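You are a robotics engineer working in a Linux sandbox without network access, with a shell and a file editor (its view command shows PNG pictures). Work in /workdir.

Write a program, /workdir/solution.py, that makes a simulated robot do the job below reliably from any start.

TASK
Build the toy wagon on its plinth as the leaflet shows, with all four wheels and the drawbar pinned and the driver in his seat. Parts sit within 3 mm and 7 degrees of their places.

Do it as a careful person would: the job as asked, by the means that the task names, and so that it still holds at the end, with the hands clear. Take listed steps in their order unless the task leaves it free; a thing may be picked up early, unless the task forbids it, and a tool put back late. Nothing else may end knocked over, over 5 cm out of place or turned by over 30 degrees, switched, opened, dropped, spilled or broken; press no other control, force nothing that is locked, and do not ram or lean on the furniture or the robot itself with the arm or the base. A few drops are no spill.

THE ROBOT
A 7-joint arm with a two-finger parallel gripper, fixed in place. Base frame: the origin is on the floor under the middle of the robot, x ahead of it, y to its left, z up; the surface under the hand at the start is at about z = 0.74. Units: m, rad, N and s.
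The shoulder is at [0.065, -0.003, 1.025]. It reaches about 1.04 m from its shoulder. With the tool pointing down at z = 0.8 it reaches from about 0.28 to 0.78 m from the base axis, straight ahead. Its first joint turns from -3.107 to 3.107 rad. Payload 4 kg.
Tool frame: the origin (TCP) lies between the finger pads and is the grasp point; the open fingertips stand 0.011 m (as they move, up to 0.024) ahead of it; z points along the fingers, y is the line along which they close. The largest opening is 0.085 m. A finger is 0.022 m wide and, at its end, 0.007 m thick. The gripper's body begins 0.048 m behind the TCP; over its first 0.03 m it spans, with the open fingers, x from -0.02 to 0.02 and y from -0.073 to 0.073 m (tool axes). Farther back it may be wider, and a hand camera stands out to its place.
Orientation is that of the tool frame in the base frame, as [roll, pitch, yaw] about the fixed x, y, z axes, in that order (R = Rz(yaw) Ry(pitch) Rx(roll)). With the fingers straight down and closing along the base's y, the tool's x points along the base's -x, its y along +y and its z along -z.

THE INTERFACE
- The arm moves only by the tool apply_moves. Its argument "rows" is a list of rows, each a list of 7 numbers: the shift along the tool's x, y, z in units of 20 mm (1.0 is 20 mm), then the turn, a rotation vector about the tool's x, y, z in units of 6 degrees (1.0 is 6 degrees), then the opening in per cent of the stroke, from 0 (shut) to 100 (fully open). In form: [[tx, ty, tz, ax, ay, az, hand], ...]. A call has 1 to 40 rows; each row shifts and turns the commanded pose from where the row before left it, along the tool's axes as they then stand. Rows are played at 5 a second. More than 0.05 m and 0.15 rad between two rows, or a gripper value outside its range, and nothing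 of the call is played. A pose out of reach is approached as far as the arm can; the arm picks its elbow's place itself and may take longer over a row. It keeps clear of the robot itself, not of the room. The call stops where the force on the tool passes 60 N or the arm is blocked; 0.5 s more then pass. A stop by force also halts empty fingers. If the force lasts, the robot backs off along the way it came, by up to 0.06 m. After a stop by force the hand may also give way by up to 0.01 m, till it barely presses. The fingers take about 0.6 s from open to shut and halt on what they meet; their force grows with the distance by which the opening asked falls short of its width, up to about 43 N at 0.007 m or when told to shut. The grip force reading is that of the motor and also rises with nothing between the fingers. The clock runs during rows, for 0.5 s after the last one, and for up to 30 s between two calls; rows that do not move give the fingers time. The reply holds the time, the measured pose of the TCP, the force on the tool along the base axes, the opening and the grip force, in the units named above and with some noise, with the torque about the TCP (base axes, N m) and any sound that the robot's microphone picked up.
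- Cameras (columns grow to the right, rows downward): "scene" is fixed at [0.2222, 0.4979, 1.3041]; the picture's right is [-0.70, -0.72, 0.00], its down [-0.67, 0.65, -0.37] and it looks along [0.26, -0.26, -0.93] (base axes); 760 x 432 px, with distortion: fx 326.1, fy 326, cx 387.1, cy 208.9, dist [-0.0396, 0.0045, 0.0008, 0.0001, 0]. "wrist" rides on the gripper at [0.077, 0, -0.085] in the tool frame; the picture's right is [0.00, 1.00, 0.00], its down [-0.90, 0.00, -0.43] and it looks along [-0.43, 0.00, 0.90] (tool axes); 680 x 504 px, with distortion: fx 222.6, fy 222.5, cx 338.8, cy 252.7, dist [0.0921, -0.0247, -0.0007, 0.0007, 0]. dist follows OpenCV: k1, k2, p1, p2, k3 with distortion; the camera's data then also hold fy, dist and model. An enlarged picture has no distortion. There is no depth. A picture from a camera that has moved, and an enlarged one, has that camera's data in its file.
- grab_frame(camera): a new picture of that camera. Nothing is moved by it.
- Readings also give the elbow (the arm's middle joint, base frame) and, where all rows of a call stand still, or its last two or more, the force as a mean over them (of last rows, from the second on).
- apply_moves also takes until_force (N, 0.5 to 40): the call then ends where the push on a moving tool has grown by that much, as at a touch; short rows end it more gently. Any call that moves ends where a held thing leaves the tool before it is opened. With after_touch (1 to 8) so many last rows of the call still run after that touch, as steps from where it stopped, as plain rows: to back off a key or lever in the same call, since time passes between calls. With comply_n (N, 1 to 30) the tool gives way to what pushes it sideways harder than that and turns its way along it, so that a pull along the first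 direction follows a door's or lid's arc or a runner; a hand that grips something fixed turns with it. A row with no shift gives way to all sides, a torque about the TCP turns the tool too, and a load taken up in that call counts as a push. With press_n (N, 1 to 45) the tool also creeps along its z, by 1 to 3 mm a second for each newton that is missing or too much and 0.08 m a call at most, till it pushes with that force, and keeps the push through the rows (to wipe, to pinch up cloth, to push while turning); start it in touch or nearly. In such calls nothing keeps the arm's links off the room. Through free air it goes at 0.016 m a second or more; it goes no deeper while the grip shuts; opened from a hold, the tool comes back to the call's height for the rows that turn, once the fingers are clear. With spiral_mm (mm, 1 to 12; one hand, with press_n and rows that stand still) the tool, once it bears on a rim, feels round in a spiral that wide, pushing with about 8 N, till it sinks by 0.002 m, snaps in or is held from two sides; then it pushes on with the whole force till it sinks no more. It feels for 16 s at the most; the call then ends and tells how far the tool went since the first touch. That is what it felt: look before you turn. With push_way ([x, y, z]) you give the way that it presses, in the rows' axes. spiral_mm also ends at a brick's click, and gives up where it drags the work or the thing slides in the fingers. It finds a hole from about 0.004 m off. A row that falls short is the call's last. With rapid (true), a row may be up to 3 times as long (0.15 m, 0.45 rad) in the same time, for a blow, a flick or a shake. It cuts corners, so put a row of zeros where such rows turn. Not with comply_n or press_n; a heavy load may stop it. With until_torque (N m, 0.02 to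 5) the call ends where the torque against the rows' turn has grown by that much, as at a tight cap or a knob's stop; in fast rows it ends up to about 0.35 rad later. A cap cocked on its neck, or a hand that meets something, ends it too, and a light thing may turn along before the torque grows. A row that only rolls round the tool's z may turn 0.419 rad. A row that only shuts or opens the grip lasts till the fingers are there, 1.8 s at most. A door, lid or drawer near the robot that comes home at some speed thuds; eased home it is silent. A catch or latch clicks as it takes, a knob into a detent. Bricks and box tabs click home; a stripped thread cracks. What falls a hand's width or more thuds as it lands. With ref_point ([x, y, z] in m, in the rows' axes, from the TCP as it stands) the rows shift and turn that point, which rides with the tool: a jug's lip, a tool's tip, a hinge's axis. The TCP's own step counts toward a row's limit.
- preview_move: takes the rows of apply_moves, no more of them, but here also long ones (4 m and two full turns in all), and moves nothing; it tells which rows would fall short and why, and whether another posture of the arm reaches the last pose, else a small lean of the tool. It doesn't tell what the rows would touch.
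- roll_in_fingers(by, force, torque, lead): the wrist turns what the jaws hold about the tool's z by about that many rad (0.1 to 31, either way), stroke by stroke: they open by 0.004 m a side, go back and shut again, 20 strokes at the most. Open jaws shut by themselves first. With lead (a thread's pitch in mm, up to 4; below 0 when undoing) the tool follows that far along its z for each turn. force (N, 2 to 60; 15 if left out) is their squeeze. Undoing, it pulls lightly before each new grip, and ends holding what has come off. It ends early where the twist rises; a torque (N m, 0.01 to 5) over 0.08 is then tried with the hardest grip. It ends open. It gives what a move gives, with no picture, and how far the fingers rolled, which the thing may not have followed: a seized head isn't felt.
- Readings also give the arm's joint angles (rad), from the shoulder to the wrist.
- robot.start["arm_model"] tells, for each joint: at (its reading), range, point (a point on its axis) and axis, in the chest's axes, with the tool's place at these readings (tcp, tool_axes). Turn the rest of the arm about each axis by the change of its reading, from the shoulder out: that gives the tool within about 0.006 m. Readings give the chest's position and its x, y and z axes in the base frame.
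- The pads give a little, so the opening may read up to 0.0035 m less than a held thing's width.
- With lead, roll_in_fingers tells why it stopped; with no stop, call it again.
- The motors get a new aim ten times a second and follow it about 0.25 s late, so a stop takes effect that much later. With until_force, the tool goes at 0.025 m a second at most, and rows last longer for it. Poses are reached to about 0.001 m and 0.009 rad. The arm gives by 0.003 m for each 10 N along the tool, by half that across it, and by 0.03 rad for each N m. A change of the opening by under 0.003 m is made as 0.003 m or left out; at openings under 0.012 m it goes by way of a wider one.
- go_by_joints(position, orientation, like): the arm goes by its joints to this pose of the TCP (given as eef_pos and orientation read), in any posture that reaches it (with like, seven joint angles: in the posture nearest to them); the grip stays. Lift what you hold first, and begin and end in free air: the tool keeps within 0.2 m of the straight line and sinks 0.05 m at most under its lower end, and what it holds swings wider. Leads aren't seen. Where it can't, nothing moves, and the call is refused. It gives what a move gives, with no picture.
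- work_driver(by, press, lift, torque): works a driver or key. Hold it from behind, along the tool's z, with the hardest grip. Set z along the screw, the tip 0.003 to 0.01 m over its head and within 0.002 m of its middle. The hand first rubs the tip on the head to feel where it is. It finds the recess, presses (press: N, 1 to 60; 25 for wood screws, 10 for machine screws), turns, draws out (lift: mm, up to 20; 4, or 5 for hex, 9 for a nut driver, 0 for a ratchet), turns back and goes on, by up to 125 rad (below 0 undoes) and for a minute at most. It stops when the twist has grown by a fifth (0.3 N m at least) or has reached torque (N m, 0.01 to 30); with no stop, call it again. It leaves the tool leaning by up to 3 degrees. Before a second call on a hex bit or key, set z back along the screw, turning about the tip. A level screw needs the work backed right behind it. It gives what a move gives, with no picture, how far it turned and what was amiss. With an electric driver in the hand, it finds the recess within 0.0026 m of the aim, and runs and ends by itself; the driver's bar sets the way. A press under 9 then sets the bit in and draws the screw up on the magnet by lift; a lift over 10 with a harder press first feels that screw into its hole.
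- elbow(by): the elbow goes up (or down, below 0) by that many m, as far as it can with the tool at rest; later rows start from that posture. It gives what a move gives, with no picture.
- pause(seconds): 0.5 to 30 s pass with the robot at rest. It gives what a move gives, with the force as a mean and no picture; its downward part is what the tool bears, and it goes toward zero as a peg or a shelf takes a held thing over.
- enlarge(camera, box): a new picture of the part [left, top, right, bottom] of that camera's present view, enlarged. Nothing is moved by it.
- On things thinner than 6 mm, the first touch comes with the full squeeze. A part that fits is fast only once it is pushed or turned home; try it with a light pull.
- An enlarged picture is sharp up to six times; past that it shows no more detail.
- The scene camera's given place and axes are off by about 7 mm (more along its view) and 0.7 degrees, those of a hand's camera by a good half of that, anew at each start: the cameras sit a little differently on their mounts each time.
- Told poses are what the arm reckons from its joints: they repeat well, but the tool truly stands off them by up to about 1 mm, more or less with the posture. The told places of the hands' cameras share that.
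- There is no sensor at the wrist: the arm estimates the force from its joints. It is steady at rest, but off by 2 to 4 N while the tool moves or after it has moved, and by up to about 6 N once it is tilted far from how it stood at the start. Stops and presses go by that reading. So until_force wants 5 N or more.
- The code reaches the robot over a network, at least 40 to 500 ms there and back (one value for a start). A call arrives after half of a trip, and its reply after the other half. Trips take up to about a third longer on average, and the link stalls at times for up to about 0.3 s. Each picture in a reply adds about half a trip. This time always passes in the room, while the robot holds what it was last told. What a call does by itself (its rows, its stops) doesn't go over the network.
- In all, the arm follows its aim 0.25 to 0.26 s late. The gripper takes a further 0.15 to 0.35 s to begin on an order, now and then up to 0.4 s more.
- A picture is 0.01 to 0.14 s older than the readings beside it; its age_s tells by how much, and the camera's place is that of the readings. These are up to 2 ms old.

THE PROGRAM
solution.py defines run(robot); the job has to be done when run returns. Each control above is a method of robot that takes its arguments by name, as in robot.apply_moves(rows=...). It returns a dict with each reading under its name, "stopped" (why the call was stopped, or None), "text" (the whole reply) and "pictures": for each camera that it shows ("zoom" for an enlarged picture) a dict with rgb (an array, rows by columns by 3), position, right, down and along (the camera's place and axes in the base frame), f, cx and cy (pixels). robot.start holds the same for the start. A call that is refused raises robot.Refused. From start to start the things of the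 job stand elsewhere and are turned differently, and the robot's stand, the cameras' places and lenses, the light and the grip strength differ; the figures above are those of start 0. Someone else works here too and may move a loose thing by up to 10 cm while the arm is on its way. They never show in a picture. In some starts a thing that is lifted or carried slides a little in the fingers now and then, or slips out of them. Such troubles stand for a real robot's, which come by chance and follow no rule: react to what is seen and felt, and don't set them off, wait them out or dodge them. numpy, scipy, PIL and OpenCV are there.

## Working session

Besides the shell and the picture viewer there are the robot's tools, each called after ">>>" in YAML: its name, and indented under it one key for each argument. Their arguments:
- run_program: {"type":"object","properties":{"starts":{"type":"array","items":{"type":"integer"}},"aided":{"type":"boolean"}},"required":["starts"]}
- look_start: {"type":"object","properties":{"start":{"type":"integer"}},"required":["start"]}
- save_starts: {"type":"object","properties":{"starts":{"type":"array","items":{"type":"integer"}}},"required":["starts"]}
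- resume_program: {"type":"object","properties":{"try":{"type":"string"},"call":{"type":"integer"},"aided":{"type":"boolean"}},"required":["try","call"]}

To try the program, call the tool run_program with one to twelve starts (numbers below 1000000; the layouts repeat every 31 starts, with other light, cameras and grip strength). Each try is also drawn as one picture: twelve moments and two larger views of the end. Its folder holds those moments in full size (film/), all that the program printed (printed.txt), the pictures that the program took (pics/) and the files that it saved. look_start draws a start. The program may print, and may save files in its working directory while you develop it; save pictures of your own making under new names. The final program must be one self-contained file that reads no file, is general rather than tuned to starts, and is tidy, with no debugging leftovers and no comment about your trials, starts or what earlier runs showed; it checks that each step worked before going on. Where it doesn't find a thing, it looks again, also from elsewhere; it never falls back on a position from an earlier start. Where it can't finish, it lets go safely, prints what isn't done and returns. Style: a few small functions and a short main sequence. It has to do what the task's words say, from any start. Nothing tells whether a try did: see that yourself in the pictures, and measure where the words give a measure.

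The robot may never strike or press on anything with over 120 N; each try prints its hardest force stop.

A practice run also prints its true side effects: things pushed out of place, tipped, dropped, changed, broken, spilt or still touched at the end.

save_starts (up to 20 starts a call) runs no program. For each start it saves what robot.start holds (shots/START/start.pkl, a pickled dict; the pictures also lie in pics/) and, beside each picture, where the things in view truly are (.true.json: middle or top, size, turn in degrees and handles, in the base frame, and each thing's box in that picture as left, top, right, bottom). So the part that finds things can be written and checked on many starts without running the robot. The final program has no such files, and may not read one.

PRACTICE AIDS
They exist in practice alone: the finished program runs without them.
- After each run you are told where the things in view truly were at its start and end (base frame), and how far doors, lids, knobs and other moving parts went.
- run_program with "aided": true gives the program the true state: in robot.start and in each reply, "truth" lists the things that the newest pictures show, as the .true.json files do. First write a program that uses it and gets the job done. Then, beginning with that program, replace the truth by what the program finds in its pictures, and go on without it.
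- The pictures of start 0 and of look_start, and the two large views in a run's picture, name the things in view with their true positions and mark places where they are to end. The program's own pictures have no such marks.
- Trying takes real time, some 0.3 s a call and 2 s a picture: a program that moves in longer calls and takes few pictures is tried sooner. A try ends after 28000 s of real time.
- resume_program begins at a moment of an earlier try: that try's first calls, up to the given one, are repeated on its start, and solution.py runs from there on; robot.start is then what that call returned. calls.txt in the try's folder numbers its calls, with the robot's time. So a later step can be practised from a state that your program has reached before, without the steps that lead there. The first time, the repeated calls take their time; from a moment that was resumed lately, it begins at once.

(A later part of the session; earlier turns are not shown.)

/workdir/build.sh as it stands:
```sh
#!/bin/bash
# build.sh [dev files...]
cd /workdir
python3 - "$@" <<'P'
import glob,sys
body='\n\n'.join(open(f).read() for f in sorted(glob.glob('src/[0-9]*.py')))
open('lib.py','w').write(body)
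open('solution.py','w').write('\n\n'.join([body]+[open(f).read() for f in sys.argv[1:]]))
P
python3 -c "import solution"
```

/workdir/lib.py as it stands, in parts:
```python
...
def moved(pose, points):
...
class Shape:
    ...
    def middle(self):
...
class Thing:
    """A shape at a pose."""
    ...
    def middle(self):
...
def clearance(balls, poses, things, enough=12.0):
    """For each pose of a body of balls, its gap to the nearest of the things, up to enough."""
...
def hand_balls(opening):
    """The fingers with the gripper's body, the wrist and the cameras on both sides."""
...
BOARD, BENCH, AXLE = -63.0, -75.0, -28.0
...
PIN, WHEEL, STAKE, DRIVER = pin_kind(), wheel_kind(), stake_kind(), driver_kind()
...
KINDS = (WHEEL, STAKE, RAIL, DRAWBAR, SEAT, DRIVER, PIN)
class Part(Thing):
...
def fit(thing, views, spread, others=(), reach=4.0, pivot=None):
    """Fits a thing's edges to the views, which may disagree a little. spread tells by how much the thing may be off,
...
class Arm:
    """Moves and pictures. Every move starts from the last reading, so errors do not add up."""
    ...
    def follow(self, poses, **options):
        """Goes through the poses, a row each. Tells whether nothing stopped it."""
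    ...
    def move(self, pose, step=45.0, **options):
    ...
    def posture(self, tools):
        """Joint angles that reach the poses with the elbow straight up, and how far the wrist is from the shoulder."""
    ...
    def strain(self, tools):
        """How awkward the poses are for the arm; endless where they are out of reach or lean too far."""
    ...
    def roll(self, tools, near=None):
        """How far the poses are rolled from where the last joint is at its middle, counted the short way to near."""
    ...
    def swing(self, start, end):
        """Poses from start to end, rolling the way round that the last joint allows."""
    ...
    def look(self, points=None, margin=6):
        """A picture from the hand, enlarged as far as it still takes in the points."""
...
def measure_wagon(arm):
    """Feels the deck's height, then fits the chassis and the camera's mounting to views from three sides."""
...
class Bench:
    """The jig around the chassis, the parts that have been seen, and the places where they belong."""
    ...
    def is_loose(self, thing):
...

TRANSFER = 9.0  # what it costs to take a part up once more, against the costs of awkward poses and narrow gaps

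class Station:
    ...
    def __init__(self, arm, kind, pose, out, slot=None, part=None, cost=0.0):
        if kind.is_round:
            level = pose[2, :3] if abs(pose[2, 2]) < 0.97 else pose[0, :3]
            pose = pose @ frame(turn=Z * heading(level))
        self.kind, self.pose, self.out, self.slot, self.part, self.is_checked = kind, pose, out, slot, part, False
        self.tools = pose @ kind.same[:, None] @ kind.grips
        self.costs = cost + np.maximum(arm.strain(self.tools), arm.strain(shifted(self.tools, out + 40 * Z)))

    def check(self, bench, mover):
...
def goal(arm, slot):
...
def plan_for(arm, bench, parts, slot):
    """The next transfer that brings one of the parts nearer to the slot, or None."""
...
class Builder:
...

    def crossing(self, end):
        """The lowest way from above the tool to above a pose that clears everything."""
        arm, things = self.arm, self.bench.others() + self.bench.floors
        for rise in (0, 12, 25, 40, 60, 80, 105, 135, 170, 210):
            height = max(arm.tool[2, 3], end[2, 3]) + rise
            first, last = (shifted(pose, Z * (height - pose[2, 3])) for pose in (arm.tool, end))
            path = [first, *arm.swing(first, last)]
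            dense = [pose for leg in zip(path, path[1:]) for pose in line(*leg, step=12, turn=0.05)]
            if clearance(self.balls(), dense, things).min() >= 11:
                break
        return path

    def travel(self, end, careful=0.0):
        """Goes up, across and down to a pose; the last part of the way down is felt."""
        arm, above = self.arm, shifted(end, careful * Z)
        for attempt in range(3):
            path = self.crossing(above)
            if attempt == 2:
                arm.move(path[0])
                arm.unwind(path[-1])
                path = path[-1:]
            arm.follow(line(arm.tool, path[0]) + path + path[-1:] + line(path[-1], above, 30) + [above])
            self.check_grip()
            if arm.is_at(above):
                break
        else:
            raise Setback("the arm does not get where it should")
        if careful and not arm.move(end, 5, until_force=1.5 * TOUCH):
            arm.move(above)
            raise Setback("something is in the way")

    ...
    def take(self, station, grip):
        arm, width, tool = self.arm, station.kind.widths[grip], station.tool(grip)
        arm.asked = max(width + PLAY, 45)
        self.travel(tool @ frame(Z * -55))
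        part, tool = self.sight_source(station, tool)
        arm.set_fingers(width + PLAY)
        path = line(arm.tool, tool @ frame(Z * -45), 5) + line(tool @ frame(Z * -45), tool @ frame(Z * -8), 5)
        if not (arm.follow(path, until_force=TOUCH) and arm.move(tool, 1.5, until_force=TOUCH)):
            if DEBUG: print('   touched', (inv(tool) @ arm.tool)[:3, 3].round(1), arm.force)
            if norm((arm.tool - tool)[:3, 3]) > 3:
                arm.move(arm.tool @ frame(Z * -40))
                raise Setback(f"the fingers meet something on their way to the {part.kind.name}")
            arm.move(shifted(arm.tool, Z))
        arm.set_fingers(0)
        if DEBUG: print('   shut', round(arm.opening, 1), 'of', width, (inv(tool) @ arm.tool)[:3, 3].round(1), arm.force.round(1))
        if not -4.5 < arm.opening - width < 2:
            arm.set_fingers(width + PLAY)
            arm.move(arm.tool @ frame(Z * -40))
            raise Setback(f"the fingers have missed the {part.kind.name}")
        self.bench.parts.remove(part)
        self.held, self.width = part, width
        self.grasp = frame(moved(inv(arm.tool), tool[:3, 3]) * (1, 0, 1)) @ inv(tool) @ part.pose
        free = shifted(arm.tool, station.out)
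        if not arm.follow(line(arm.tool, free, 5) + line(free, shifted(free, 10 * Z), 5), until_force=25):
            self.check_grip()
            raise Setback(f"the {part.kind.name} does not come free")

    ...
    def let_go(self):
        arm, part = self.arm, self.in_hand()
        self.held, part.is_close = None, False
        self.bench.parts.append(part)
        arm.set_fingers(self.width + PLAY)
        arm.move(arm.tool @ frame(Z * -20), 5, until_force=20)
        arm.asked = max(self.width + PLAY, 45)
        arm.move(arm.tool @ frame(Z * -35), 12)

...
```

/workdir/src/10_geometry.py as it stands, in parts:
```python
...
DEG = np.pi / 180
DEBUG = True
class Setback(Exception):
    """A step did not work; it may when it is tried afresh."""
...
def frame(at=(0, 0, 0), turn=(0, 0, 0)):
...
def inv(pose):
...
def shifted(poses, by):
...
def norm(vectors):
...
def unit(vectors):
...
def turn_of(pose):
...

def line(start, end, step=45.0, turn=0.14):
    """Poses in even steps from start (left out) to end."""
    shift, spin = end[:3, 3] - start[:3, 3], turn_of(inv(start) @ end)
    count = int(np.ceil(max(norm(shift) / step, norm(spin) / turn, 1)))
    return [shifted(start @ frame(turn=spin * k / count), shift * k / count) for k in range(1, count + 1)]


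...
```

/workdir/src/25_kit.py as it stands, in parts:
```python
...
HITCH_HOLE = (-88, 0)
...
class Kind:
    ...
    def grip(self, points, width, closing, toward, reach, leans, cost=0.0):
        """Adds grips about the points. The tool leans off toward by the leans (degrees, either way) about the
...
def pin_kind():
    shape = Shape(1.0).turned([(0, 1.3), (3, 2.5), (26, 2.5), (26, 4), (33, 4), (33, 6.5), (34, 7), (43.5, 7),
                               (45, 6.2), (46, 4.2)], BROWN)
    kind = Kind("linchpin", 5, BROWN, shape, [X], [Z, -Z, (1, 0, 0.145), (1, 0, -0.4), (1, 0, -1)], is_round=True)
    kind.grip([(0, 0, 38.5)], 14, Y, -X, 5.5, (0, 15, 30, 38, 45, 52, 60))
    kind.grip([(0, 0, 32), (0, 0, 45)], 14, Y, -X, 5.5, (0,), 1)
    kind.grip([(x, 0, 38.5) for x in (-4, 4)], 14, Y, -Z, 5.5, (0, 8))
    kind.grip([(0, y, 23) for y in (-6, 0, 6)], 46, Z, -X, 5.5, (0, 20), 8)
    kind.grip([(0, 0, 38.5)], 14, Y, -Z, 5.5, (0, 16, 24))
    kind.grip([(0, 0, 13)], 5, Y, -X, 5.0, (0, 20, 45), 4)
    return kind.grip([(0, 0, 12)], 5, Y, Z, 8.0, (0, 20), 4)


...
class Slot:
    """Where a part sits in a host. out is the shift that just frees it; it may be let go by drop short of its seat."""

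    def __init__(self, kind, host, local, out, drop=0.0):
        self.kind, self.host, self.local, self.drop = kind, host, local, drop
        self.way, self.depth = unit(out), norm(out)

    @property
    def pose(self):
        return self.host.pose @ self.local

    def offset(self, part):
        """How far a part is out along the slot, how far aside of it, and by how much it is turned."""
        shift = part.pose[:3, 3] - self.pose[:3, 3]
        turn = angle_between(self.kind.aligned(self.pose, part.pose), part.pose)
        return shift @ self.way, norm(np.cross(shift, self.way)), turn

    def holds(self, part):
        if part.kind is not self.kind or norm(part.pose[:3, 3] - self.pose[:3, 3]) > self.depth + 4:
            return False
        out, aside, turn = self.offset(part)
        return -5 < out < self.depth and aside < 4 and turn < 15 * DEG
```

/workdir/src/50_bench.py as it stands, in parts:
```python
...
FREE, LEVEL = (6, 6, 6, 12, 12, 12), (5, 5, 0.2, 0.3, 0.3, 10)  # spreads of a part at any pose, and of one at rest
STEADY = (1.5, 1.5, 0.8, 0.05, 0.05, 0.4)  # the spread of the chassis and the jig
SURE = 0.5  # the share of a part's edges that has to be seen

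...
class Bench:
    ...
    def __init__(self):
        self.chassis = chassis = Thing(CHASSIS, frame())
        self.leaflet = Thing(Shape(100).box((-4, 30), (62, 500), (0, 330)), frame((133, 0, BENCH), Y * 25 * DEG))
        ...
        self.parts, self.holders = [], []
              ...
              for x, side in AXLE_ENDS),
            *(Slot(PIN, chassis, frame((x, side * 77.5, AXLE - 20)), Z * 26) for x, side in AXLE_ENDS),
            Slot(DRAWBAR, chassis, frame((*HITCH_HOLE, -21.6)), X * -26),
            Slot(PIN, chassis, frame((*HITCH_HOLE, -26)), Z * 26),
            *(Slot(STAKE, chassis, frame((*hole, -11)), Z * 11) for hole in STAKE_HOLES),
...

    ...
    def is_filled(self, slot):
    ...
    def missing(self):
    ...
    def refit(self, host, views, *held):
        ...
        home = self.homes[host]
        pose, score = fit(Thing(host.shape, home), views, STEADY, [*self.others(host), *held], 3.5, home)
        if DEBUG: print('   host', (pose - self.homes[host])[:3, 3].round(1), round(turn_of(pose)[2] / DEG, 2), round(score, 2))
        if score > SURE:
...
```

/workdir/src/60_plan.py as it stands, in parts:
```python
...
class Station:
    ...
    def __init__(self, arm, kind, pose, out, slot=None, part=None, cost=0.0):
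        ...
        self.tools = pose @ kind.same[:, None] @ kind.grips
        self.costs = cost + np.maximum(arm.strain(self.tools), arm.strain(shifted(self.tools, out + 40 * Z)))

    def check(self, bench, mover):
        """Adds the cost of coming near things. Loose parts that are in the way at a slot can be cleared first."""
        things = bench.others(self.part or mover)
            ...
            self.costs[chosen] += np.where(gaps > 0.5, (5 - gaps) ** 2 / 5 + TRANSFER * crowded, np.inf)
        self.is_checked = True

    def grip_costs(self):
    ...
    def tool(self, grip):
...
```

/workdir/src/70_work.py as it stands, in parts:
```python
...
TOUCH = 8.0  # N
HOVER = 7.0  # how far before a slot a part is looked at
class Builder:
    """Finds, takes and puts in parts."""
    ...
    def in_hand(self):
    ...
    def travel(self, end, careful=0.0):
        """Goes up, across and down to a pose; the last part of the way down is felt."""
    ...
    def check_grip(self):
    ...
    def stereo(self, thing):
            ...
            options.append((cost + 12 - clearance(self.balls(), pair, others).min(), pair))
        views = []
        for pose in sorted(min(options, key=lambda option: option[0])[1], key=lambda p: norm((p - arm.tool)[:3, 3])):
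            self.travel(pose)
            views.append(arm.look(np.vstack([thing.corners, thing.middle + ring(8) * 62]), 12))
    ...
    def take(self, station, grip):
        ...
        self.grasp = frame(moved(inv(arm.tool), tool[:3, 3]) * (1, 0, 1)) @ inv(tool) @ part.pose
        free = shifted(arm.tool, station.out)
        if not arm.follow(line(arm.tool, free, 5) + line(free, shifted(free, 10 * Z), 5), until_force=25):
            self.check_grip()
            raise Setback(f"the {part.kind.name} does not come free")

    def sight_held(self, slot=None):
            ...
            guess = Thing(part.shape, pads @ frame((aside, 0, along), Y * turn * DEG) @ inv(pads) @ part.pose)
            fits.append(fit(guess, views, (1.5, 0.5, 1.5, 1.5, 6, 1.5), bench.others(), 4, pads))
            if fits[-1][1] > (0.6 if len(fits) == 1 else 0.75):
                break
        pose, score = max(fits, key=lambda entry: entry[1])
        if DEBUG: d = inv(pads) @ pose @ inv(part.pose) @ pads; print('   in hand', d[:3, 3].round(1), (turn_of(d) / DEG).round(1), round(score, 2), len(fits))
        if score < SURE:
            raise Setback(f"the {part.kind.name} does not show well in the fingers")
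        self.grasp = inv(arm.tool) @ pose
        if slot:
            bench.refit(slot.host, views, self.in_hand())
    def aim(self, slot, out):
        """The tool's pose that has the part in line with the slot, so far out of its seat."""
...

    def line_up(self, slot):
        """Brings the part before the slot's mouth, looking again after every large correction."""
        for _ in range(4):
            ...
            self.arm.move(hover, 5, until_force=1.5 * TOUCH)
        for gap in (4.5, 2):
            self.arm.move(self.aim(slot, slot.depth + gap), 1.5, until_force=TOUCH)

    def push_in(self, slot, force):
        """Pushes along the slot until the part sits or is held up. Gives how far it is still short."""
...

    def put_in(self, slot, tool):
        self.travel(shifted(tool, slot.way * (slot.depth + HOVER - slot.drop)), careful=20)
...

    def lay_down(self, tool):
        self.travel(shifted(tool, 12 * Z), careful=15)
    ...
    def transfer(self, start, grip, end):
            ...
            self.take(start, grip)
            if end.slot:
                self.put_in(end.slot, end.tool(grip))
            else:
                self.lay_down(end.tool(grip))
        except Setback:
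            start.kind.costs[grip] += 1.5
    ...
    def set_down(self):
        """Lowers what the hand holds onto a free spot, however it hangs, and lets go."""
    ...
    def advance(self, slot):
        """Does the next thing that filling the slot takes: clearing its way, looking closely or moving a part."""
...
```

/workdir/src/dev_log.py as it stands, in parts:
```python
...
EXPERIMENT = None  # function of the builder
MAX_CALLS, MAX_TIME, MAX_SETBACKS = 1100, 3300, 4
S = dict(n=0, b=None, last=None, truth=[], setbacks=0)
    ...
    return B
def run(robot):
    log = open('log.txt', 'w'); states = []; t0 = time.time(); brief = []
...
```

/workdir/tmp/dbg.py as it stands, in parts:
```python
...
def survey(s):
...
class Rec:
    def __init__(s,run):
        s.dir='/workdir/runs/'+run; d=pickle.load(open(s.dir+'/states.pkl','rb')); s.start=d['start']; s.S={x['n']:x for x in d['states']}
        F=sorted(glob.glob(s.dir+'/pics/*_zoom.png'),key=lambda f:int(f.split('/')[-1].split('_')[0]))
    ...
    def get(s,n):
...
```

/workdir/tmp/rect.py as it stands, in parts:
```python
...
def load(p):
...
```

```bash
cd /workdir
python3 - <<'E'
import re
def sub(f,a,b,n=1):
    s=open(f).read(); assert a in s,(f,a); open(f,'w').write(s.replace(a,b,n))
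k='src/25_kit.py'
sub(k,'''    kind.grip([(0, 0, 38.5)], 14, Y, -X, 5.5, (0, 15, 30, 38, 45, 52, 60))
''','''    kind.grip([(-6, 0, 38.5)], 14, Y, -Z, 4.0, (0,))
    kind.grip([(0, 0, 38.5)], 14, Y, -X, 5.5, (0, 15, 30, 38, 45, 52, 60))
''')
sub(k,'''    kind.grip([(x, 0, 38.5) for x in (-4, 4)], 14, Y, -Z, 5.5, (0, 8))
''','')
sub(k,'''    """Where a part sits in a host. out is the shift that just frees it; it may be let go by drop short of its seat."""

    def __init__(self, kind, host, local, out, drop=0.0):
        self.kind, self.host, self.local, self.drop = kind, host, local, drop
''','''    """Where a part sits in a host. out is the shift that just frees it; it may be let go by drop short of its seat.
    Into a tight slot, a part is worked with the first of its kind's grips."""

    def __init__(self, kind, host, local, out, drop=0.0, is_tight=False):
        self.kind, self.host, self.local, self.drop, self.is_tight = kind, host, local, drop, is_tight
''')
b='src/50_bench.py'
sub(b,'''AXLE - 20)), Z * 26) for x''','''AXLE - 20)), Z * 26, is_tight=True) for x''')
sub(b,'''frame((*HITCH_HOLE, -26)), Z * 26),''','''frame((*HITCH_HOLE, -26)), Z * 26, is_tight=True),''')
sub(b,'''STEADY = (1.5, 1.5, 0.8, 0.05, 0.05, 0.4)  # the spread of the chassis and the jig
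''','')
sub(b,'''        pose, score = fit(Thing(host.shape, home), views, STEADY, [*self.others(host), *held], 3.5, home)
''','''        spread = (1.5, 1.5, 0.1 if host is self.chassis else 0.8, 0.05, 0.05, 0.4)
        pose, score = fit(Thing(host.shape, home), views, spread, [*self.others(host), *held], 3.5, home)
''')
p='src/60_plan.py'
sub(p,'''arm.strain(shifted(self.tools, out + 40 * Z)))
''','''arm.strain(shifted(self.tools, out + 40 * Z)))
        if slot and slot.is_tight:
            self.costs[:, 1:] = np.inf
''')
sub(p,'''        self.is_checked = True
''','''        if self.slot and self.slot.is_tight:
            self.costs = np.max([np.roll(self.costs, spin, axis=0) for spin in (-1, 0, 1)], axis=0)
        self.is_checked = True
''')
w='src/70_work.py'
s=open(w).read()
i=s.index('    def put_in(self'); j=s.index('    def lay_down')
s=s[:i]+'''    def twist(self, slot, feed):
        """Turns the part to and fro about the slot's axis while it goes in by the feed."""
        out = slot.offset(self.in_hand())[0]
        turns = np.tile([1, 2, 1, 0, -1, -2, -1, 0], 4) * 0.14
        way = line(self.arm.tool, self.aim(slot, out - feed), count=len(turns))
        self.arm.follow([pose @ self.grasp @ frame(turn=Z * turn) @ inv(self.grasp) for pose, turn in zip(way, turns)])
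        self.check_grip()

    def sinking(self, slot):
        """How far the slot has gone down with a tipping chassis."""
        chassis, others = self.bench.chassis, [*self.bench.parts, self.in_hand()]
        pose, score = fit(chassis, [self.arm.look(chassis.corners)], (1, 1.5, 1.5, 4, 2, 0.5), others, 6)
        if score < SURE:
            raise Setback("the chassis does not show well")
        return (slot.pose - pose @ slot.local)[2, 3]

    def work_in(self, slot):
        """Twists a tight pin in, no faster than it slides: a straight push would tip the chassis.
        Gives how far it is still short."""
        shorts, feed = [slot.depth + 2], 4.5
        while len(shorts) < 4 or shorts[-4] - shorts[-1] > 0.8:
            self.twist(slot, feed)
            sunk = self.sinking(slot)
            shorts.append(slot.offset(self.in_hand())[0] + sunk)
            if DEBUG: print('   twisted', round(feed, 1), np.round(np.array(slot.offset(self.in_hand())) / (1, 1, DEG), 1), 'sunk', round(sunk, 1), self.arm.force.round(1))
            if shorts[-1] < 0.7 or (shorts[-1] > slot.depth - 1.2 and sunk > 0.5) or self.arm.force[2] > 3 * TOUCH:
                break
            gained = shorts[-2] - shorts[-1] if len(shorts) > 2 else 1.5
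            feed = np.clip(gained + 1.0 - 1.2 * sunk, -1, min(5, shorts[-1] + 0.3))
        return shorts[-1]

    def seat(self, slot):
        """Takes a part that is in line with its slot home. Gives how far it is still short."""
        if slot.is_tight:
            return self.work_in(slot)
        short = self.push_in(slot, TOUCH)
        return self.push_in(slot, 2 * TOUCH) if 1.5 < short < slot.depth - slot.drop - 4 else short

    def put_in(self, slot, tool):
        self.travel(shifted(tool, slot.way * (slot.depth + HOVER - slot.drop)), careful=20)
        for nudge in (0, 1.3, -1.3, 0):
            self.line_up(slot, nudge)
            if self.seat(slot) < (slot.depth - 5 if slot.is_tight else 1.5):
                return
            if slot.is_tight:
                self.twist(slot, -5)
            self.arm.move(self.aim(slot, slot.depth + HOVER), 5, until_force=25)
        raise Setback(f"the {slot.kind.name} does not go in")

'''+s[j:]
s=s.replace('''    def line_up(self, slot):
        """Brings the part before the slot's mouth, looking again after every large correction."""''','''    def line_up(self, slot, nudge):
        """Brings the part before the slot's mouth, looking again after every large correction. It is taken to be
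        by the nudge farther from the camera than it seems, for that is what a picture tells least well."""''')
s=s.replace('''        for gap in (4.5, 2):
''','''        sight = self.in_hand().pose[:3, 3] - (self.arm.tool @ self.arm.mount)[:3, 3]
        across = unit(sight - slot.way * (sight @ slot.way))
        self.grasp = shifted(self.grasp, nudge * across @ self.arm.tool[:3, :3])
        for gap in (4.5, 2):
''')
# take / lift split
s=s.replace('''        free = shifted(arm.tool, station.out)
        if not arm.follow(line(arm.tool, free, 5) + line(free, shifted(free, 10 * Z), 5), until_force=25):
            self.check_grip()
            raise Setback(f"the {part.kind.name} does not come free")
''','''
    def lift(self, out):
        arm, free = self.arm, shifted(self.arm.tool, out)
        if not arm.follow(line(arm.tool, free, 5) + line(free, shifted(free, 10 * Z), 5), until_force=25):
            self.check_grip()
            raise Setback(f"the {self.held.kind.name} does not come free")
''')
s=s.replace('''            if end.slot:
                self.put_in(end.slot, end.tool(grip))
            else:
                self.lay_down(end.tool(grip))
''','''            if end.slot and end.slot is start.slot:
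                self.seat(end.slot)
            elif end.slot:
                self.lift(start.out)
                self.put_in(end.slot, end.tool(grip))
            else:
                self.lift(start.out)
                self.lay_down(end.tool(grip))
''')
s=s.replace('''            fits.append(fit(guess, views, (1.5, 0.5, 1.5, 1.5, 6, 1.5), bench.others(), 4, pads))
            if fits[-1][1] > (0.6 if len(fits) == 1 else 0.75):
                break
        pose, score = max(fits, key=lambda entry: entry[1])
''','''            fits.append(fit(guess, views, (1.5, 0.5, 1.5, 1.5, 6, 1.5), bench.others(), 4, pads))
            if fits[-1][1] > (0.6 if len(fits) == 1 else 0.75):
                break
        pose, score = max(fits, key=lambda entry: entry[1])
        unslid = fit(part, views, (0.15, 0.5, 0.15, 1.5, 0.6, 1.5), bench.others(), 2, pads)
        if DEBUG: d = inv(pads) @ pose @ inv(part.pose) @ pads; print('   (loose', d[:3, 3].round(1), (turn_of(d) / DEG).round(1), round(score, 2), round(unslid[1], 2))
        if unslid[1] > 0.9 * score:
            pose, score = unslid
''')
s=s.replace('''        views = []
        for pose in sorted(min(options, key=lambda option: option[0])[1], key=lambda p: norm((p - arm.tool)[:3, 3])):
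''','''        (cost, pair), views = min(options, key=lambda option: option[0]), []
        if not np.isfinite(cost):
            raise Setback(f"a {thing.kind.name} seems to lie out of reach")
        for pose in sorted(pair, key=lambda pose: norm((pose - arm.tool)[:3, 3])):
''')
i=s.index('def run(robot)')
s=s[:i]+'''def build(builder):
    bench, setbacks, stale = builder.bench, 0, not builder.bench.parts
    for _ in range(90):
        try:
            if builder.held:
                builder.set_down()
            if stale or bench.missing() or len(bench.parts) > len(bench.places):
                builder.survey()
            stale = False
            slot = next((slot for slot in bench.places if not bench.is_filled(slot)), None)
            if slot is None:
                break
            if DEBUG: print('STEP', bench.places.index(slot), slot.kind.name)
            builder.advance(slot)
        except Setback as setback:
            print("Setback:", setback)
            setbacks, stale = setbacks + 1, True
            if setbacks > 5:
                break
    print("not done:", [slot.kind.name for slot in bench.places if not bench.is_filled(slot)])


def run(robot):
    arm = Arm(robot)
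    measure_wagon(arm)
    build(Builder(arm))
'''
open(w,'w').write(s)
g='src/10_geometry.py'
sub(g,'def line(start, end, step=45.0, turn=0.14):','def line(start, end, step=45.0, turn=0.14, count=1):')
sub(g,'norm(spin) / turn, 1)))','norm(spin) / turn, count)))')
sub('src/dev_log.py','= 1100, 3300, 4','= 900, 3000, 1')
sub('tmp/dbg.py',"s.S={x['n']:x for x in d['states']}","d['states']=[x for x in d['states'] if x['pos'] is not None]; s.S={x['n']:x for x in d['states']}")
open('tmp/ed.py','w').write('''def sub(f,a,b,n=1):
    f='/workdir/src/'+f; import glob; f=glob.glob(f+'*')[0]
    s=open(f).read(); assert a in s,(f,a); open(f,'w').write(s.replace(a,b,n))
def cut(f,a,b,new):
    f='/workdir/src/'+f; import glob; f=glob.glob(f+'*')[0]
    s=open(f).read(); i=s.index(a); j=s.index(b,i+1) if b else len(s); open(f,'w').write(s[:i]+new+s[j:])
''')
E
./build.sh src/dev_log.py
```

```text
(no output)
```

>>> run_program:
  starts: [28,0,20]
  aided: true

```text
start 28: the program ran to its end; ended at 213 s after 104 calls; force stops 0; side effects: none; picture: runs/021_start28/film.png
truly, at the start (base frame, m): wooden linchpin middle [0.316, 0.502, 0.759], turned -105.0 degrees; wooden linchpin middle [0.719, 0.206, 0.759], turned -160.0 degrees; wooden linchpin middle [0.662, 0.157, 0.759], turned -128.0 degrees; wagon wheel middle [0.237, 0.526, 0.783], turned 46.0 degrees; wagon wheel middle [0.299, 0.59, 0.783], turned 46.0 degrees; wagon wheel middle [0.517, 0.255, 0.783], turned 46.0 degrees; wagon wheel middle [0.58, 0.319, 0.783], turned 46.0 degrees; turned stake middle [0.137, 0.638, 0.789], turned -44.0 degrees; turned stake middle [0.169, 0.607, 0.789], turned -44.0 degrees; turned stake middle [0.2, 0.639, 0.789], turned -44.0 degrees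; side rail middle [0.629, 0.264, 0.757], turned 168.0 degrees; side rail middle [0.533, 0.043, 0.757], turned 48.0 degrees; drawbar middle [0.28, 0.31, 0.757], turned 158.0 degrees; wagon seat middle [0.414, 0.149, 0.773], turned 169.0 degrees; toy driver middle [0.358, 0.263, 0.778], turned 96.0 degrees; wagon chassis middle [0.412, 0.427, 0.795], turned -44.0 degrees
truly, at the end (base frame, m): wooden linchpin middle [0.099, 0.741, 0.763], turned 51.0 degrees; wagon wheel middle [0.326, 0.425, 0.787], turned 46.0 degrees; wagon wheel middle [0.413, 0.341, 0.787], turned 45.0 degrees; wagon wheel middle [0.499, 0.43, 0.787], turned -134.0 degrees; turned stake middle [0.137, 0.638, 0.789], turned -44.0 degrees; turned stake middle [0.168, 0.67, 0.789], turned -44.0 degrees; turned stake middle [0.169, 0.607, 0.789], turned -44.0 degrees; turned stake middle [0.2, 0.639, 0.789], turned -44.0 degrees; side rail middle [0.629, 0.264, 0.757], turned 168.0 degrees; side rail middle [0.533, 0.043, 0.757], turned 48.0 degrees; drawbar middle [0.28, 0.31, 0.757], turned 158.0 degrees; wagon seat middle [0.414, 0.149, 0.773], turned 169.0 degrees; toy driver middle [0.358, 0.263, 0.778], turned 96.0 degrees; toy wagon leaflet middle [0.363, 0.793, 0.873], turned -44.0 degrees
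92:Setback: no grip is found that brings a linchpin to its place | 104:Setback: no grip is found that brings a linchpin to its place | 104:WATCHDOG setbacks | 104 calls 210s cpu 26s

start 0: the program ran to its end; ended at 509 s after 227 calls; force stops 0; side effects: none; picture: runs/021_start0/film.png
truly, at the start (base frame, m): wooden linchpin middle [0.345, 0.687, 0.759], turned 57.0 degrees; wooden linchpin middle [0.373, 0.537, 0.759], turned -121.0 degrees; wooden linchpin middle [0.527, 0.524, 0.759], turned -134.0 degrees; wooden linchpin middle [0.719, 0.109, 0.759], turned 172.0 degrees; wagon wheel middle [0.394, 0.476, 0.783], turned 41.0 degrees; wagon wheel middle [0.462, 0.535, 0.783], turned 41.0 degrees; wagon wheel middle [0.65, 0.182, 0.783], turned 41.0 degrees; wagon wheel middle [0.718, 0.241, 0.783], turned 41.0 degrees; turned stake middle [0.304, 0.597, 0.789], turned -49.0 degrees; turned stake middle [0.338, 0.626, 0.789], turned -49.0 degrees; turned stake middle [0.334, 0.563, 0.789], turned -49.0 degrees; turned stake middle [0.368, 0.592, 0.789], turned -49.0 degrees; side rail middle [0.541, 0.191, 0.757], turned 102.0 degrees; side rail middle [0.468, 0.131, 0.757], turned -135.0 degrees; drawbar middle [0.186, 0.497, 0.757], turned -90.0 degrees; wagon seat middle [0.442, 0.25, 0.773], turned 98.0 degrees
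truly, at the end (base frame, m): wooden linchpin middle [0.345, 0.684, 0.759], turned 57.0 degrees; wooden linchpin middle [0.371, 0.535, 0.759], turned -121.0 degrees; wooden linchpin middle [0.525, 0.523, 0.759], turned -134.0 degrees; wooden linchpin middle [0.658, 0.344, 0.79], turned -107.0 degrees; wooden linchpin middle [0.556, 0.462, 0.79], turned -145.0 degrees; wagon wheel middle [0.473, 0.368, 0.787], turned 41.0 degrees; wagon wheel middle [0.568, 0.448, 0.787], turned -139.0 degrees; wagon wheel middle [0.553, 0.276, 0.787], turned 41.0 degrees; wagon wheel middle [0.646, 0.358, 0.787], turned 41.0 degrees; turned stake middle [0.304, 0.597, 0.789], turned -49.0 degrees; turned stake middle [0.338, 0.626, 0.789], turned -49.0 degrees; turned stake middle [0.334, 0.563, 0.789], turned -49.0 degrees; turned stake middle [0.368, 0.592, 0.789], turned -49.0 degrees; side rail middle [0.541, 0.191, 0.757], turned 102.0 degrees; side rail middle [0.468, 0.131, 0.757], turned -135.0 degrees; drawbar middle [0.186, 0.497, 0.757], turned -90.0 degrees
215:Setback: no grip is found that brings a linchpin to its place | 227:Setback: no grip is found that brings a linchpin to its place | 227:WATCHDOG setbacks | 227 calls 673s cpu 35s

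start 20: the program ran to its end; ended at 541 s after 238 calls; force stops 0; side effects: none; picture: runs/021_start20/film.png
truly, at the start (base frame, m): wooden linchpin middle [0.175, 0.663, 0.759], turned 141.0 degrees; wooden linchpin middle [0.102, 0.479, 0.759], turned -17.0 degrees; wooden linchpin middle [0.601, 0.345, 0.759], turned -9.0 degrees; wagon wheel middle [0.281, 0.482, 0.783], turned 48.0 degrees; wagon wheel middle [0.341, 0.549, 0.783], turned 48.0 degrees; wagon wheel middle [0.569, 0.219, 0.783], turned 48.0 degrees; wagon wheel middle [0.63, 0.286, 0.783], turned 48.0 degrees; turned stake middle [0.177, 0.591, 0.789], turned -42.0 degrees; turned stake middle [0.208, 0.625, 0.789], turned -42.0 degrees; turned stake middle [0.211, 0.561, 0.789], turned -42.0 degrees; turned stake middle [0.241, 0.594, 0.789], turned -42.0 degrees; side rail middle [0.764, 0.113, 0.757], turned -77.0 degrees; side rail middle [0.4, 0.198, 0.757], turned -32.0 degrees; drawbar middle [0.161, 0.409, 0.757], turned 43.0 degrees; wagon seat middle [0.349, 0.253, 0.773], turned 147.0 degrees; toy driver middle [0.576, 0.062, 0.778], turned 145.0 degrees
truly, at the end (base frame, m): wooden linchpin middle [0.559, 0.383, 0.79], turned 122.0 degrees; wooden linchpin middle [0.606, 0.198, 0.759], turned 70.0 degrees; wagon wheel middle [0.373, 0.384, 0.787], turned 48.0 degrees; wagon wheel middle [0.457, 0.475, 0.787], turned 48.0 degrees; wagon wheel middle [0.463, 0.302, 0.787], turned 48.0 degrees; wagon wheel middle [0.546, 0.394, 0.787], turned -132.0 degrees; turned stake middle [0.177, 0.591, 0.789], turned -42.0 degrees; turned stake middle [0.208, 0.625, 0.789], turned -42.0 degrees; turned stake middle [0.211, 0.561, 0.789], turned -42.0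 degrees; turned stake middle [0.241, 0.594, 0.789], turned -42.0 degrees; side rail middle [0.764, 0.113, 0.757], turned -77.0 degrees; side rail middle [0.4, 0.198, 0.757], turned -32.0 degrees; drawbar middle [0.161, 0.409, 0.757], turned 43.0 degrees; wagon seat middle [0.349, 0.253, 0.773], turned 147.0 degrees; toy driver middle [0.576, 0.062, 0.778], turned 145.0 degrees; wagon chassis middle [0.46, 0.389, 0.795], turned -42.0 degrees
152:Setback: the arm finds no way there (it found no way there; nothing moved) | 236:Setback: the arm finds no way there (it found no way there; nothing moved) | 236:WATCHDOG setbacks | 236 calls 722s cpu 36s
```

```bash
cd /workdir && cat > tmp/lg.sh <<'E'
#!/bin/bash
# lg.sh run from to : log lines without survey noise
awk -v a=${2:-0} -v b=${3:-9999} '$1>=a && $1<=b' /workdir/runs/$1/log.txt | awk '{c[$1]++; L[NR]=$0; N[NR]=$1} END{for(i=1;i<=NR;i++) if(c[N[i]]<20 || L[i] !~ /host|examine|blob/) print L[i]}' | grep -v -E "${4:-zzzz}" | sed -E 's/ +/ /g; s/\.0\b//g; s/\[ /[/g; s/the force on the tool.*/force/' | cut -c1-170
E
chmod +x tmp/lg.sh; tmp/lg.sh 021_start0 86 216 'track'; echo; tmp/lg.sh 021_start20 140 156 'track'
```

```text
 88 host [-0.2 0.4 -0.1] -0.03 1
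 88 examine wheel [-62. -60. -28.] [-0.1 0.5 0.3] 0.95
 88 STEP 4 linchpin
 88 route 33.1 [([-2, -260, -56], 11, [-131, 345, -52]), ([-131, 345, -60], 0, [62, 78, -48])]
 92 blob linchpin [-16.6 -241.1 -56. ] [1. 0.05 -0. ] 0.94
 92 STEP 4 linchpin
 92 route 34.7 [([-3, -260, -56], 11, [-131, 345, -52]), ([-131, 345, -60], 0, [62, 78, -48])]
 98 shut 13.9 of 14 [0.4 -0. 0.3] [-1.4 2.8 -0.7]
 102 (loose [0.2 -0. -0.1] [0. 0.4 -0. ] 0.83 0.83
 102 in hand [0.1 -0. -0. ] [0. 0.3 -0. ] 0.83 1
 102 host [-1. 1.8 0.3] -0.04 0.86
 105 pushed [8.1 0.5 0.2] of 26 [-0.1 0.3 0.5]
 109 host [-0.9 1.4 0.5] -0.16 0.9
 109 examine linchpin [-131. 346. -60.] [-0.1 0.8 1.6] 0.93
 109 STEP 4 linchpin
 109 route 16 [([-131, 346, -60], 0, [62, 78, -48])]
 111 host [0. -0.1 1.6] -0 0.88
 111 examine linchpin [-130. 345. -58.] [-1. 0.2 0.9] 1
 115 shut 13.9 of 14 [-0.7 -0.5 -0.2] [-0.9 0.9 -0.6]
 119 (loose [1.1 -0. -0.3] [-0.4 -0.5 0.1] 0.94 0.93
 119 in hand [0.5 -0. 0.3] [-0.4 -0. -0. ] 0.93 1
 119 host [0.2 -0.4 0. ] 0.51 1
 123 twisted 4.5 [25.3 1.4 0.3] sunk -0.6 [-1.4 1.5 -1.3]
 125 twisted 3.2 [22.3 0.1 0.3] sunk -0.2 [-3. 3.5 2.9]
 127 twisted 3.9 [19.8 0.2 0.3] sunk -0.1 [-1.6 2.1 4.3]
 129 twisted 3.4 [17.2 0.4 0.1] sunk -0 [-1.1 1.3 2.9]
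 131 twisted 3.6 [14.1 0.5 0.3] sunk 0.4 [-2.9 0.3 1.9]
 133 twisted 3.2 [11.1 0.5 0.2] sunk 0.5 [-1.5 2.4 0.9]
 135 twisted 3.2 [7.9 0.4 0.1] sunk 0.7 [0.7 -0.4 3.7]
 137 twisted 3.1 [4.9 0.3 0.5] sunk 1 [1.5 1.4 1.9]
 139 twisted 2.7 [1.7 0.3 0.4] sunk 1.4 [0.8 2. 3.9]
 141 twisted 2 [-1. 0.4 0.2] sunk 1.7 [-0.1 3. 6.3]
 145 host [-0.3 -0.9 0. ] -0.05 0.91
 145 examine linchpin [62. 77. -48.] [0.9 0.8 0.4] 0.95
 145 STEP 5 linchpin
 145 route 38.4 [([-65, -308, -56], 14, [-170, 123, -56]), ([-170, 123, -56], 9, [-131, -265, -52]), ([-131, -265, -60], 0, [62, -78, -48])]
 149 blob linchpin [-47.7 -292.7 -55.9] [1. -0.1 -0. ] 0.93
 149 STEP 5 linchpin
 149 route 38.4 [([-65, -308, -56], 14, [-170, 123, -56]), ([-170, 123, -56], 9, [-131, -265, -52]), ([-131, -265, -60], 0, [62, -78, -48])]
 155 shut 13.9 of 14 [-0.2 -0.3 -0. ] [-0.8 2.1 -0.5]
 162 STEP 5 linchpin
 162 route 29.9 [([-170, 124, -56], 9, [-131, -265, -52]), ([-131, -265, -60], 0, [62, -78, -48])]
 166 blob linchpin [-172.4 100.4 -56. ] [1. -0.05 -0. ] 0.95
 166 STEP 5 linchpin
 166 route 30 [([-172, 123, -56], 9, [-131, -265, -52]), ([-131, -265, -60], 0, [62, -78, -48])]
 172 shut 13.9 of 14 [-0.2 -0. -0.4] [-2.1 0.8 -3.1]
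 176 (loose [-0. 0.1 0.3] [0.3 -0.4 -0.4] 0.82 0.82
 176 in hand [0. 0.1 0.1] [0.3 -0.3 -0.3] 0.82 1
 176 host [-1.8 -1.2 0.3] -0.28 0.94
 179 pushed [7. 0.3 0.5] of 26 [-2.7 5.4 -1. ]
 183 host [-2. -1.4 0.4] -0.22 0.91
 183 examine linchpin [-132. -266. -60.] [0.2 0.2 0.4] 0.99
 183 STEP 5 linchpin
 183 route 15.8 [([-132, -266, -59], 0, [62, -78, -48])]
 185 host [-1. -0. 1.] 0.06 0.78
 185 examine linchpin [-131. -265. -59.] [-0.3 0.4 0.4] 0.96
 189 shut 13.9 of 14 [0.4 0.2 -0.1] [-1.1 3. -0.3]
 193 (loose [1.3 0.2 -0.8] [-0.2 -0.5 -0.1] 0.91 0.91
 193 in hand [0.3 0.2 0.2] [-0.2 0.2 -0.2] 0.91 1
 193 host [-0.2 -0.1 0.1] -0.31 1
 197 twisted 4.5 [24. 0.8 0.4] sunk 0 [0.3 3.2 1.1]
 199 twisted 2.4 [21.3 0.3 0.5] sunk -0.3 [-3.2 -0.5 2.8]
 201 twisted 4.3 [18.8 0.2 0.2] sunk -0.2 [-2.1 4. 2.6]
 203 twisted 3.6 [15.8 0.5 0.4] sunk -0.4 [-1. 0.6 -0.6]
 205 twisted 4.7 [12.1 0.5 0.2] sunk -0.3 [-1.1 0.1 1.7]
 207 twisted 4.9 [7.9 0.9 0.5] sunk -0.2 [-1.1 -0. 3.4]
 209 twisted 5 [1.3 0.4 0.4] sunk 1.1 [1. 2.1 4.4]
 211 twisted 2.7 [-2.1 0.2 0.2] sunk 1.3 [-2.7 0.8 4.1]
 215 host [-0.5 0.9 0. ] -0.01 0.89
 215 examine linchpin [61. -77. -48.] [0.8 1.2 0.9] 0.92
 215 STEP 6 linchpin
 215 Setback: no grip is found that brings a linchpin to its place

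 141 twisted 2.6 [-1.2 0.3 0.3] sunk 1.4 [0.6 -0.8 6.1]
 145 host [0.4 -0.9 0. ] -0 0.91
 145 examine linchpin [62. 77. -48.] [0.7 0.8 0.5] 0.95
 145 STEP 5 linchpin
 145 route 31.3 [([-52, -214, -56], 10, [-130, 344, -51]), ([-130, 344, -59], 0, [62, -78, -48])]
 149 blob linchpin [-42.5 -236.6 -55.9] [1. 0.08 0. ] 0.94
 149 STEP 5 linchpin
 149 route 31.4 [([-51, -215, -56], 10, [-130, 344, -51]), ([-130, 344, -59], 0, [62, -78, -48])]
 152 Setback: the arm finds no way there (it found no way there; nothing moved)
```

```bash
cd /workdir && cat > tmp/t9.py <<'E'
from dbg import *
for run,n,k in (('021_start28',92,4),('021_start0',215,6)):
    v,B=Rec(run).get(n); b=B.bench; g=goal(B.arm,b.places[k]); print(g.costs[:,0].round(1)); 
    print(clearance(hand_balls(23),g.tools[:,0],b.others(),5).round(1)); print([p.middle.round(1) for p in b.parts if p.kind is WHEEL])
R=Rec('021_start20'); v,B=R.get(149)
d=pickle.load(open(R.dir+'/states.pkl','rb'))
for s in d['states']:
    if 148<=s['n']<=154 or 233<=s['n']: print(s['n'],s['call'],(s['joints']/DEG).round())
st=[s for s in d['states'] if s['n']==151][0]; B.bench.parts=[Part(KINDS[k],p) for k,p in st['parts']]
b=B.bench; pl=plan_for(B.arm,b,[p for p in b.parts if p.kind is PIN and b.is_loose(p)],b.places[5]); t=pl[0].tool(pl[1]); print(t.round(2), B.arm.shoulder)
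for T in (t,t@frame(Z*-55),shifted(t@frame(Z*-55),Z*100)):
    j,sp=B.arm.posture(T); print((j/DEG).round(),sp,B.arm.strain(T))
print(v.fingers.pose[:3,3]); print(np.array(R.start['arm_model']['range'])/DEG)
E
python3 tmp/t9.py
```

```text
[2.3 3.5 1.4 0.2 0.  0.  0.  0.  0.  0.  0.  0.  0.  0.  0.  0.  0.  0.  0.  0.  0.  0.  0.  0.7]
[-7.4 -7.8 -7.1 -7.  -7.3 -6.7 -5.9 -6.7 -7.3 -7.  -7.1 -7.8 -7.4 -7.3 -6.1 -4.1 -2.7 -0.   4.6 -0.  -2.7 -4.1 -6.1 -7.3]
[array([ 62. ,  62. , -28.2]), array([ 61.9, -60.2, -28.3]), array([-62. ,  60.3, -28.2]), array([-62.2, -60. , -28.1])]
[3.7 2.2 0.6 0.  0.  0.  0.  0.  0.  0.  0.  0.  0.  0.  0.  0.  0.  0.  0.  0.  0.  0.  0.3 1.5]
[-7.4 -7.7 -7.  -7.1 -7.1 -6.8 -5.9 -6.7 -7.2 -7.  -7.1 -7.7 -7.3 -7.2 -6.  -3.9 -2.5  0.2  4.5 -0.1 -2.7 -4.1 -6.1 -7.2]
[array([ 62.1,  60.5, -27.9]), array([ 61.4, -60.8, -28.1]), array([-61.9,  62.1, -28.4]), array([-62.6, -60.2, -28.4])]
148 apply_moves [12. 39. -8. 87.  6. 55. 86.]
149 enlarge [14. 55. -7. 54.  6. 72. 87.]
150 apply_moves [14. 55. -7. 54.  6. 72. 87.]
151 apply_moves [ 10.  81. -36.   2.  21. 118. -17.]
152 apply_moves [ 10.  81. -36.   1.  20. 118. -21.]
153 apply_moves [ 10.  81. -36.   1.  20. 118. -21.]
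154 apply_moves [ 10.  81. -36.   2.  20. 118. -22.]
233 enlarge [ 26.  55. -28.  55.  24.  75. -92.]
234 apply_moves [ 26.  55. -28.  55.  24.  75. -92.]
235 apply_moves [ 12.  79. -57.   6.  40. 117. 105.]
236 apply_moves [ 12.  79. -57.   5.  40. 118. 107.]
  route 31.4 [([-51.0, -215.0, -56.0], 10, [-130.0, 344.0, -51.0]), ([-130.0, 344.0, -59.0], 0, [62.0, -78.0, -48.0])]
[[   0.33   -0.93   -0.19  -34.48]
 [  -0.8    -0.38    0.46 -256.23]
 [  -0.5     0.     -0.87  -34.93]
 [   0.      0.      0.      1.  ]] [-552.94   30.09  209.46]
[-37.  78.   0.  24. -15. 104. -31.] 719.4346894004111 3.6470306047522327
[-38.  85.   0.   0. -17. 121. -36.] 746.0986801937515 inf
[-38.  77.   0.   0. -19. 128. -38.] 762.2052035238198 inf
[  -6.28 -290.96   47.97]
[[-175.  175.]
 [-126.  126.]
 [-175.  175.]
 [   2.  145.]
 [-175.  175.]
 [-117.  117.]
 [-175.  175.]]
```

```bash
cd /workdir && python3 - <<'E'
import sys; sys.path.insert(0,'tmp')
from ed import *
sub('60','''        if self.slot and self.slot.is_tight:
            self.costs = np.max([np.roll(self.costs, spin, axis=0) for spin in (-1, 0, 1)], axis=0)
''','')
sub('25','kind.grip([(-6, 0, 38.5)], 14, Y, -Z, 4.0, (0,))','kind.grip([(-6.5, 0, 38.5)], 14, Y, -Z, 4.0, (0,))')
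sub('60','''        self.costs = cost + np.maximum(arm.strain(self.tools), arm.strain(shifted(self.tools, out + 40 * Z)))
''','''        passed = self.tools, shifted(self.tools, out + 45 * Z), shifted(self.tools @ frame(Z * -BACK), 25 * Z)
        self.costs = cost + np.mean([arm.strain(tools) for tools in passed], axis=0)
''')
sub('60','''TRANSFER = 9.0''','''BACK = 50.0  # how far along its own axis the open hand stands off a part before and after a grip
TRANSFER = 9.0''')
sub('70','self.travel(tool @ frame(Z * -55))','self.travel(tool @ frame(Z * -BACK))')
sub('70','line(arm.tool, tool @ frame(Z * -45), 5) + line(tool @ frame(Z * -45), tool','line(arm.tool, tool @ frame(Z * -40), 5) + line(tool @ frame(Z * -40), tool')
sub('70','arm.move(arm.tool @ frame(Z * -35), 12)','arm.move(arm.tool @ frame(Z * (20 - BACK)), 12)')
cut('70','    def crossing','    def travel','''    def crossing(self, end):
        """The lowest way from above the tool to above a pose that clears everything, known or not."""
        arm, things, balls = self.arm, self.bench.others() + self.bench.floors, self.balls()
        feet = [(moved(pose, balls[:, :3])[:, 2] - balls[:, 3]).min() for pose in (arm.tool, end)]
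        for level in BOARD + np.array([58, 78, 100, 120, 140, 165, 200, 240]):
            first, last = (shifted(pose, Z * max(level - foot, 0)) for pose, foot in zip((arm.tool, end), feet))
            path = [first, *arm.swing(first, last)]
            dense = [pose for leg in zip(path, path[1:]) for pose in line(*leg, step=12, turn=0.05)]
            if clearance(balls, dense, things).min() >= 11:
                break
        return path

''')
E
cat > src/dev_late.py <<'E'
_init = Bench.__init__
def _late(self):
    _init(self); self.skipped = self.places[:8]
Bench.__init__ = _late
_filled = Bench.is_filled
Bench.is_filled = lambda self, slot: slot in self.skipped or _filled(self, slot)
E
./build.sh src/dev_log.py src/dev_late.py
```

```text
(no output)
```

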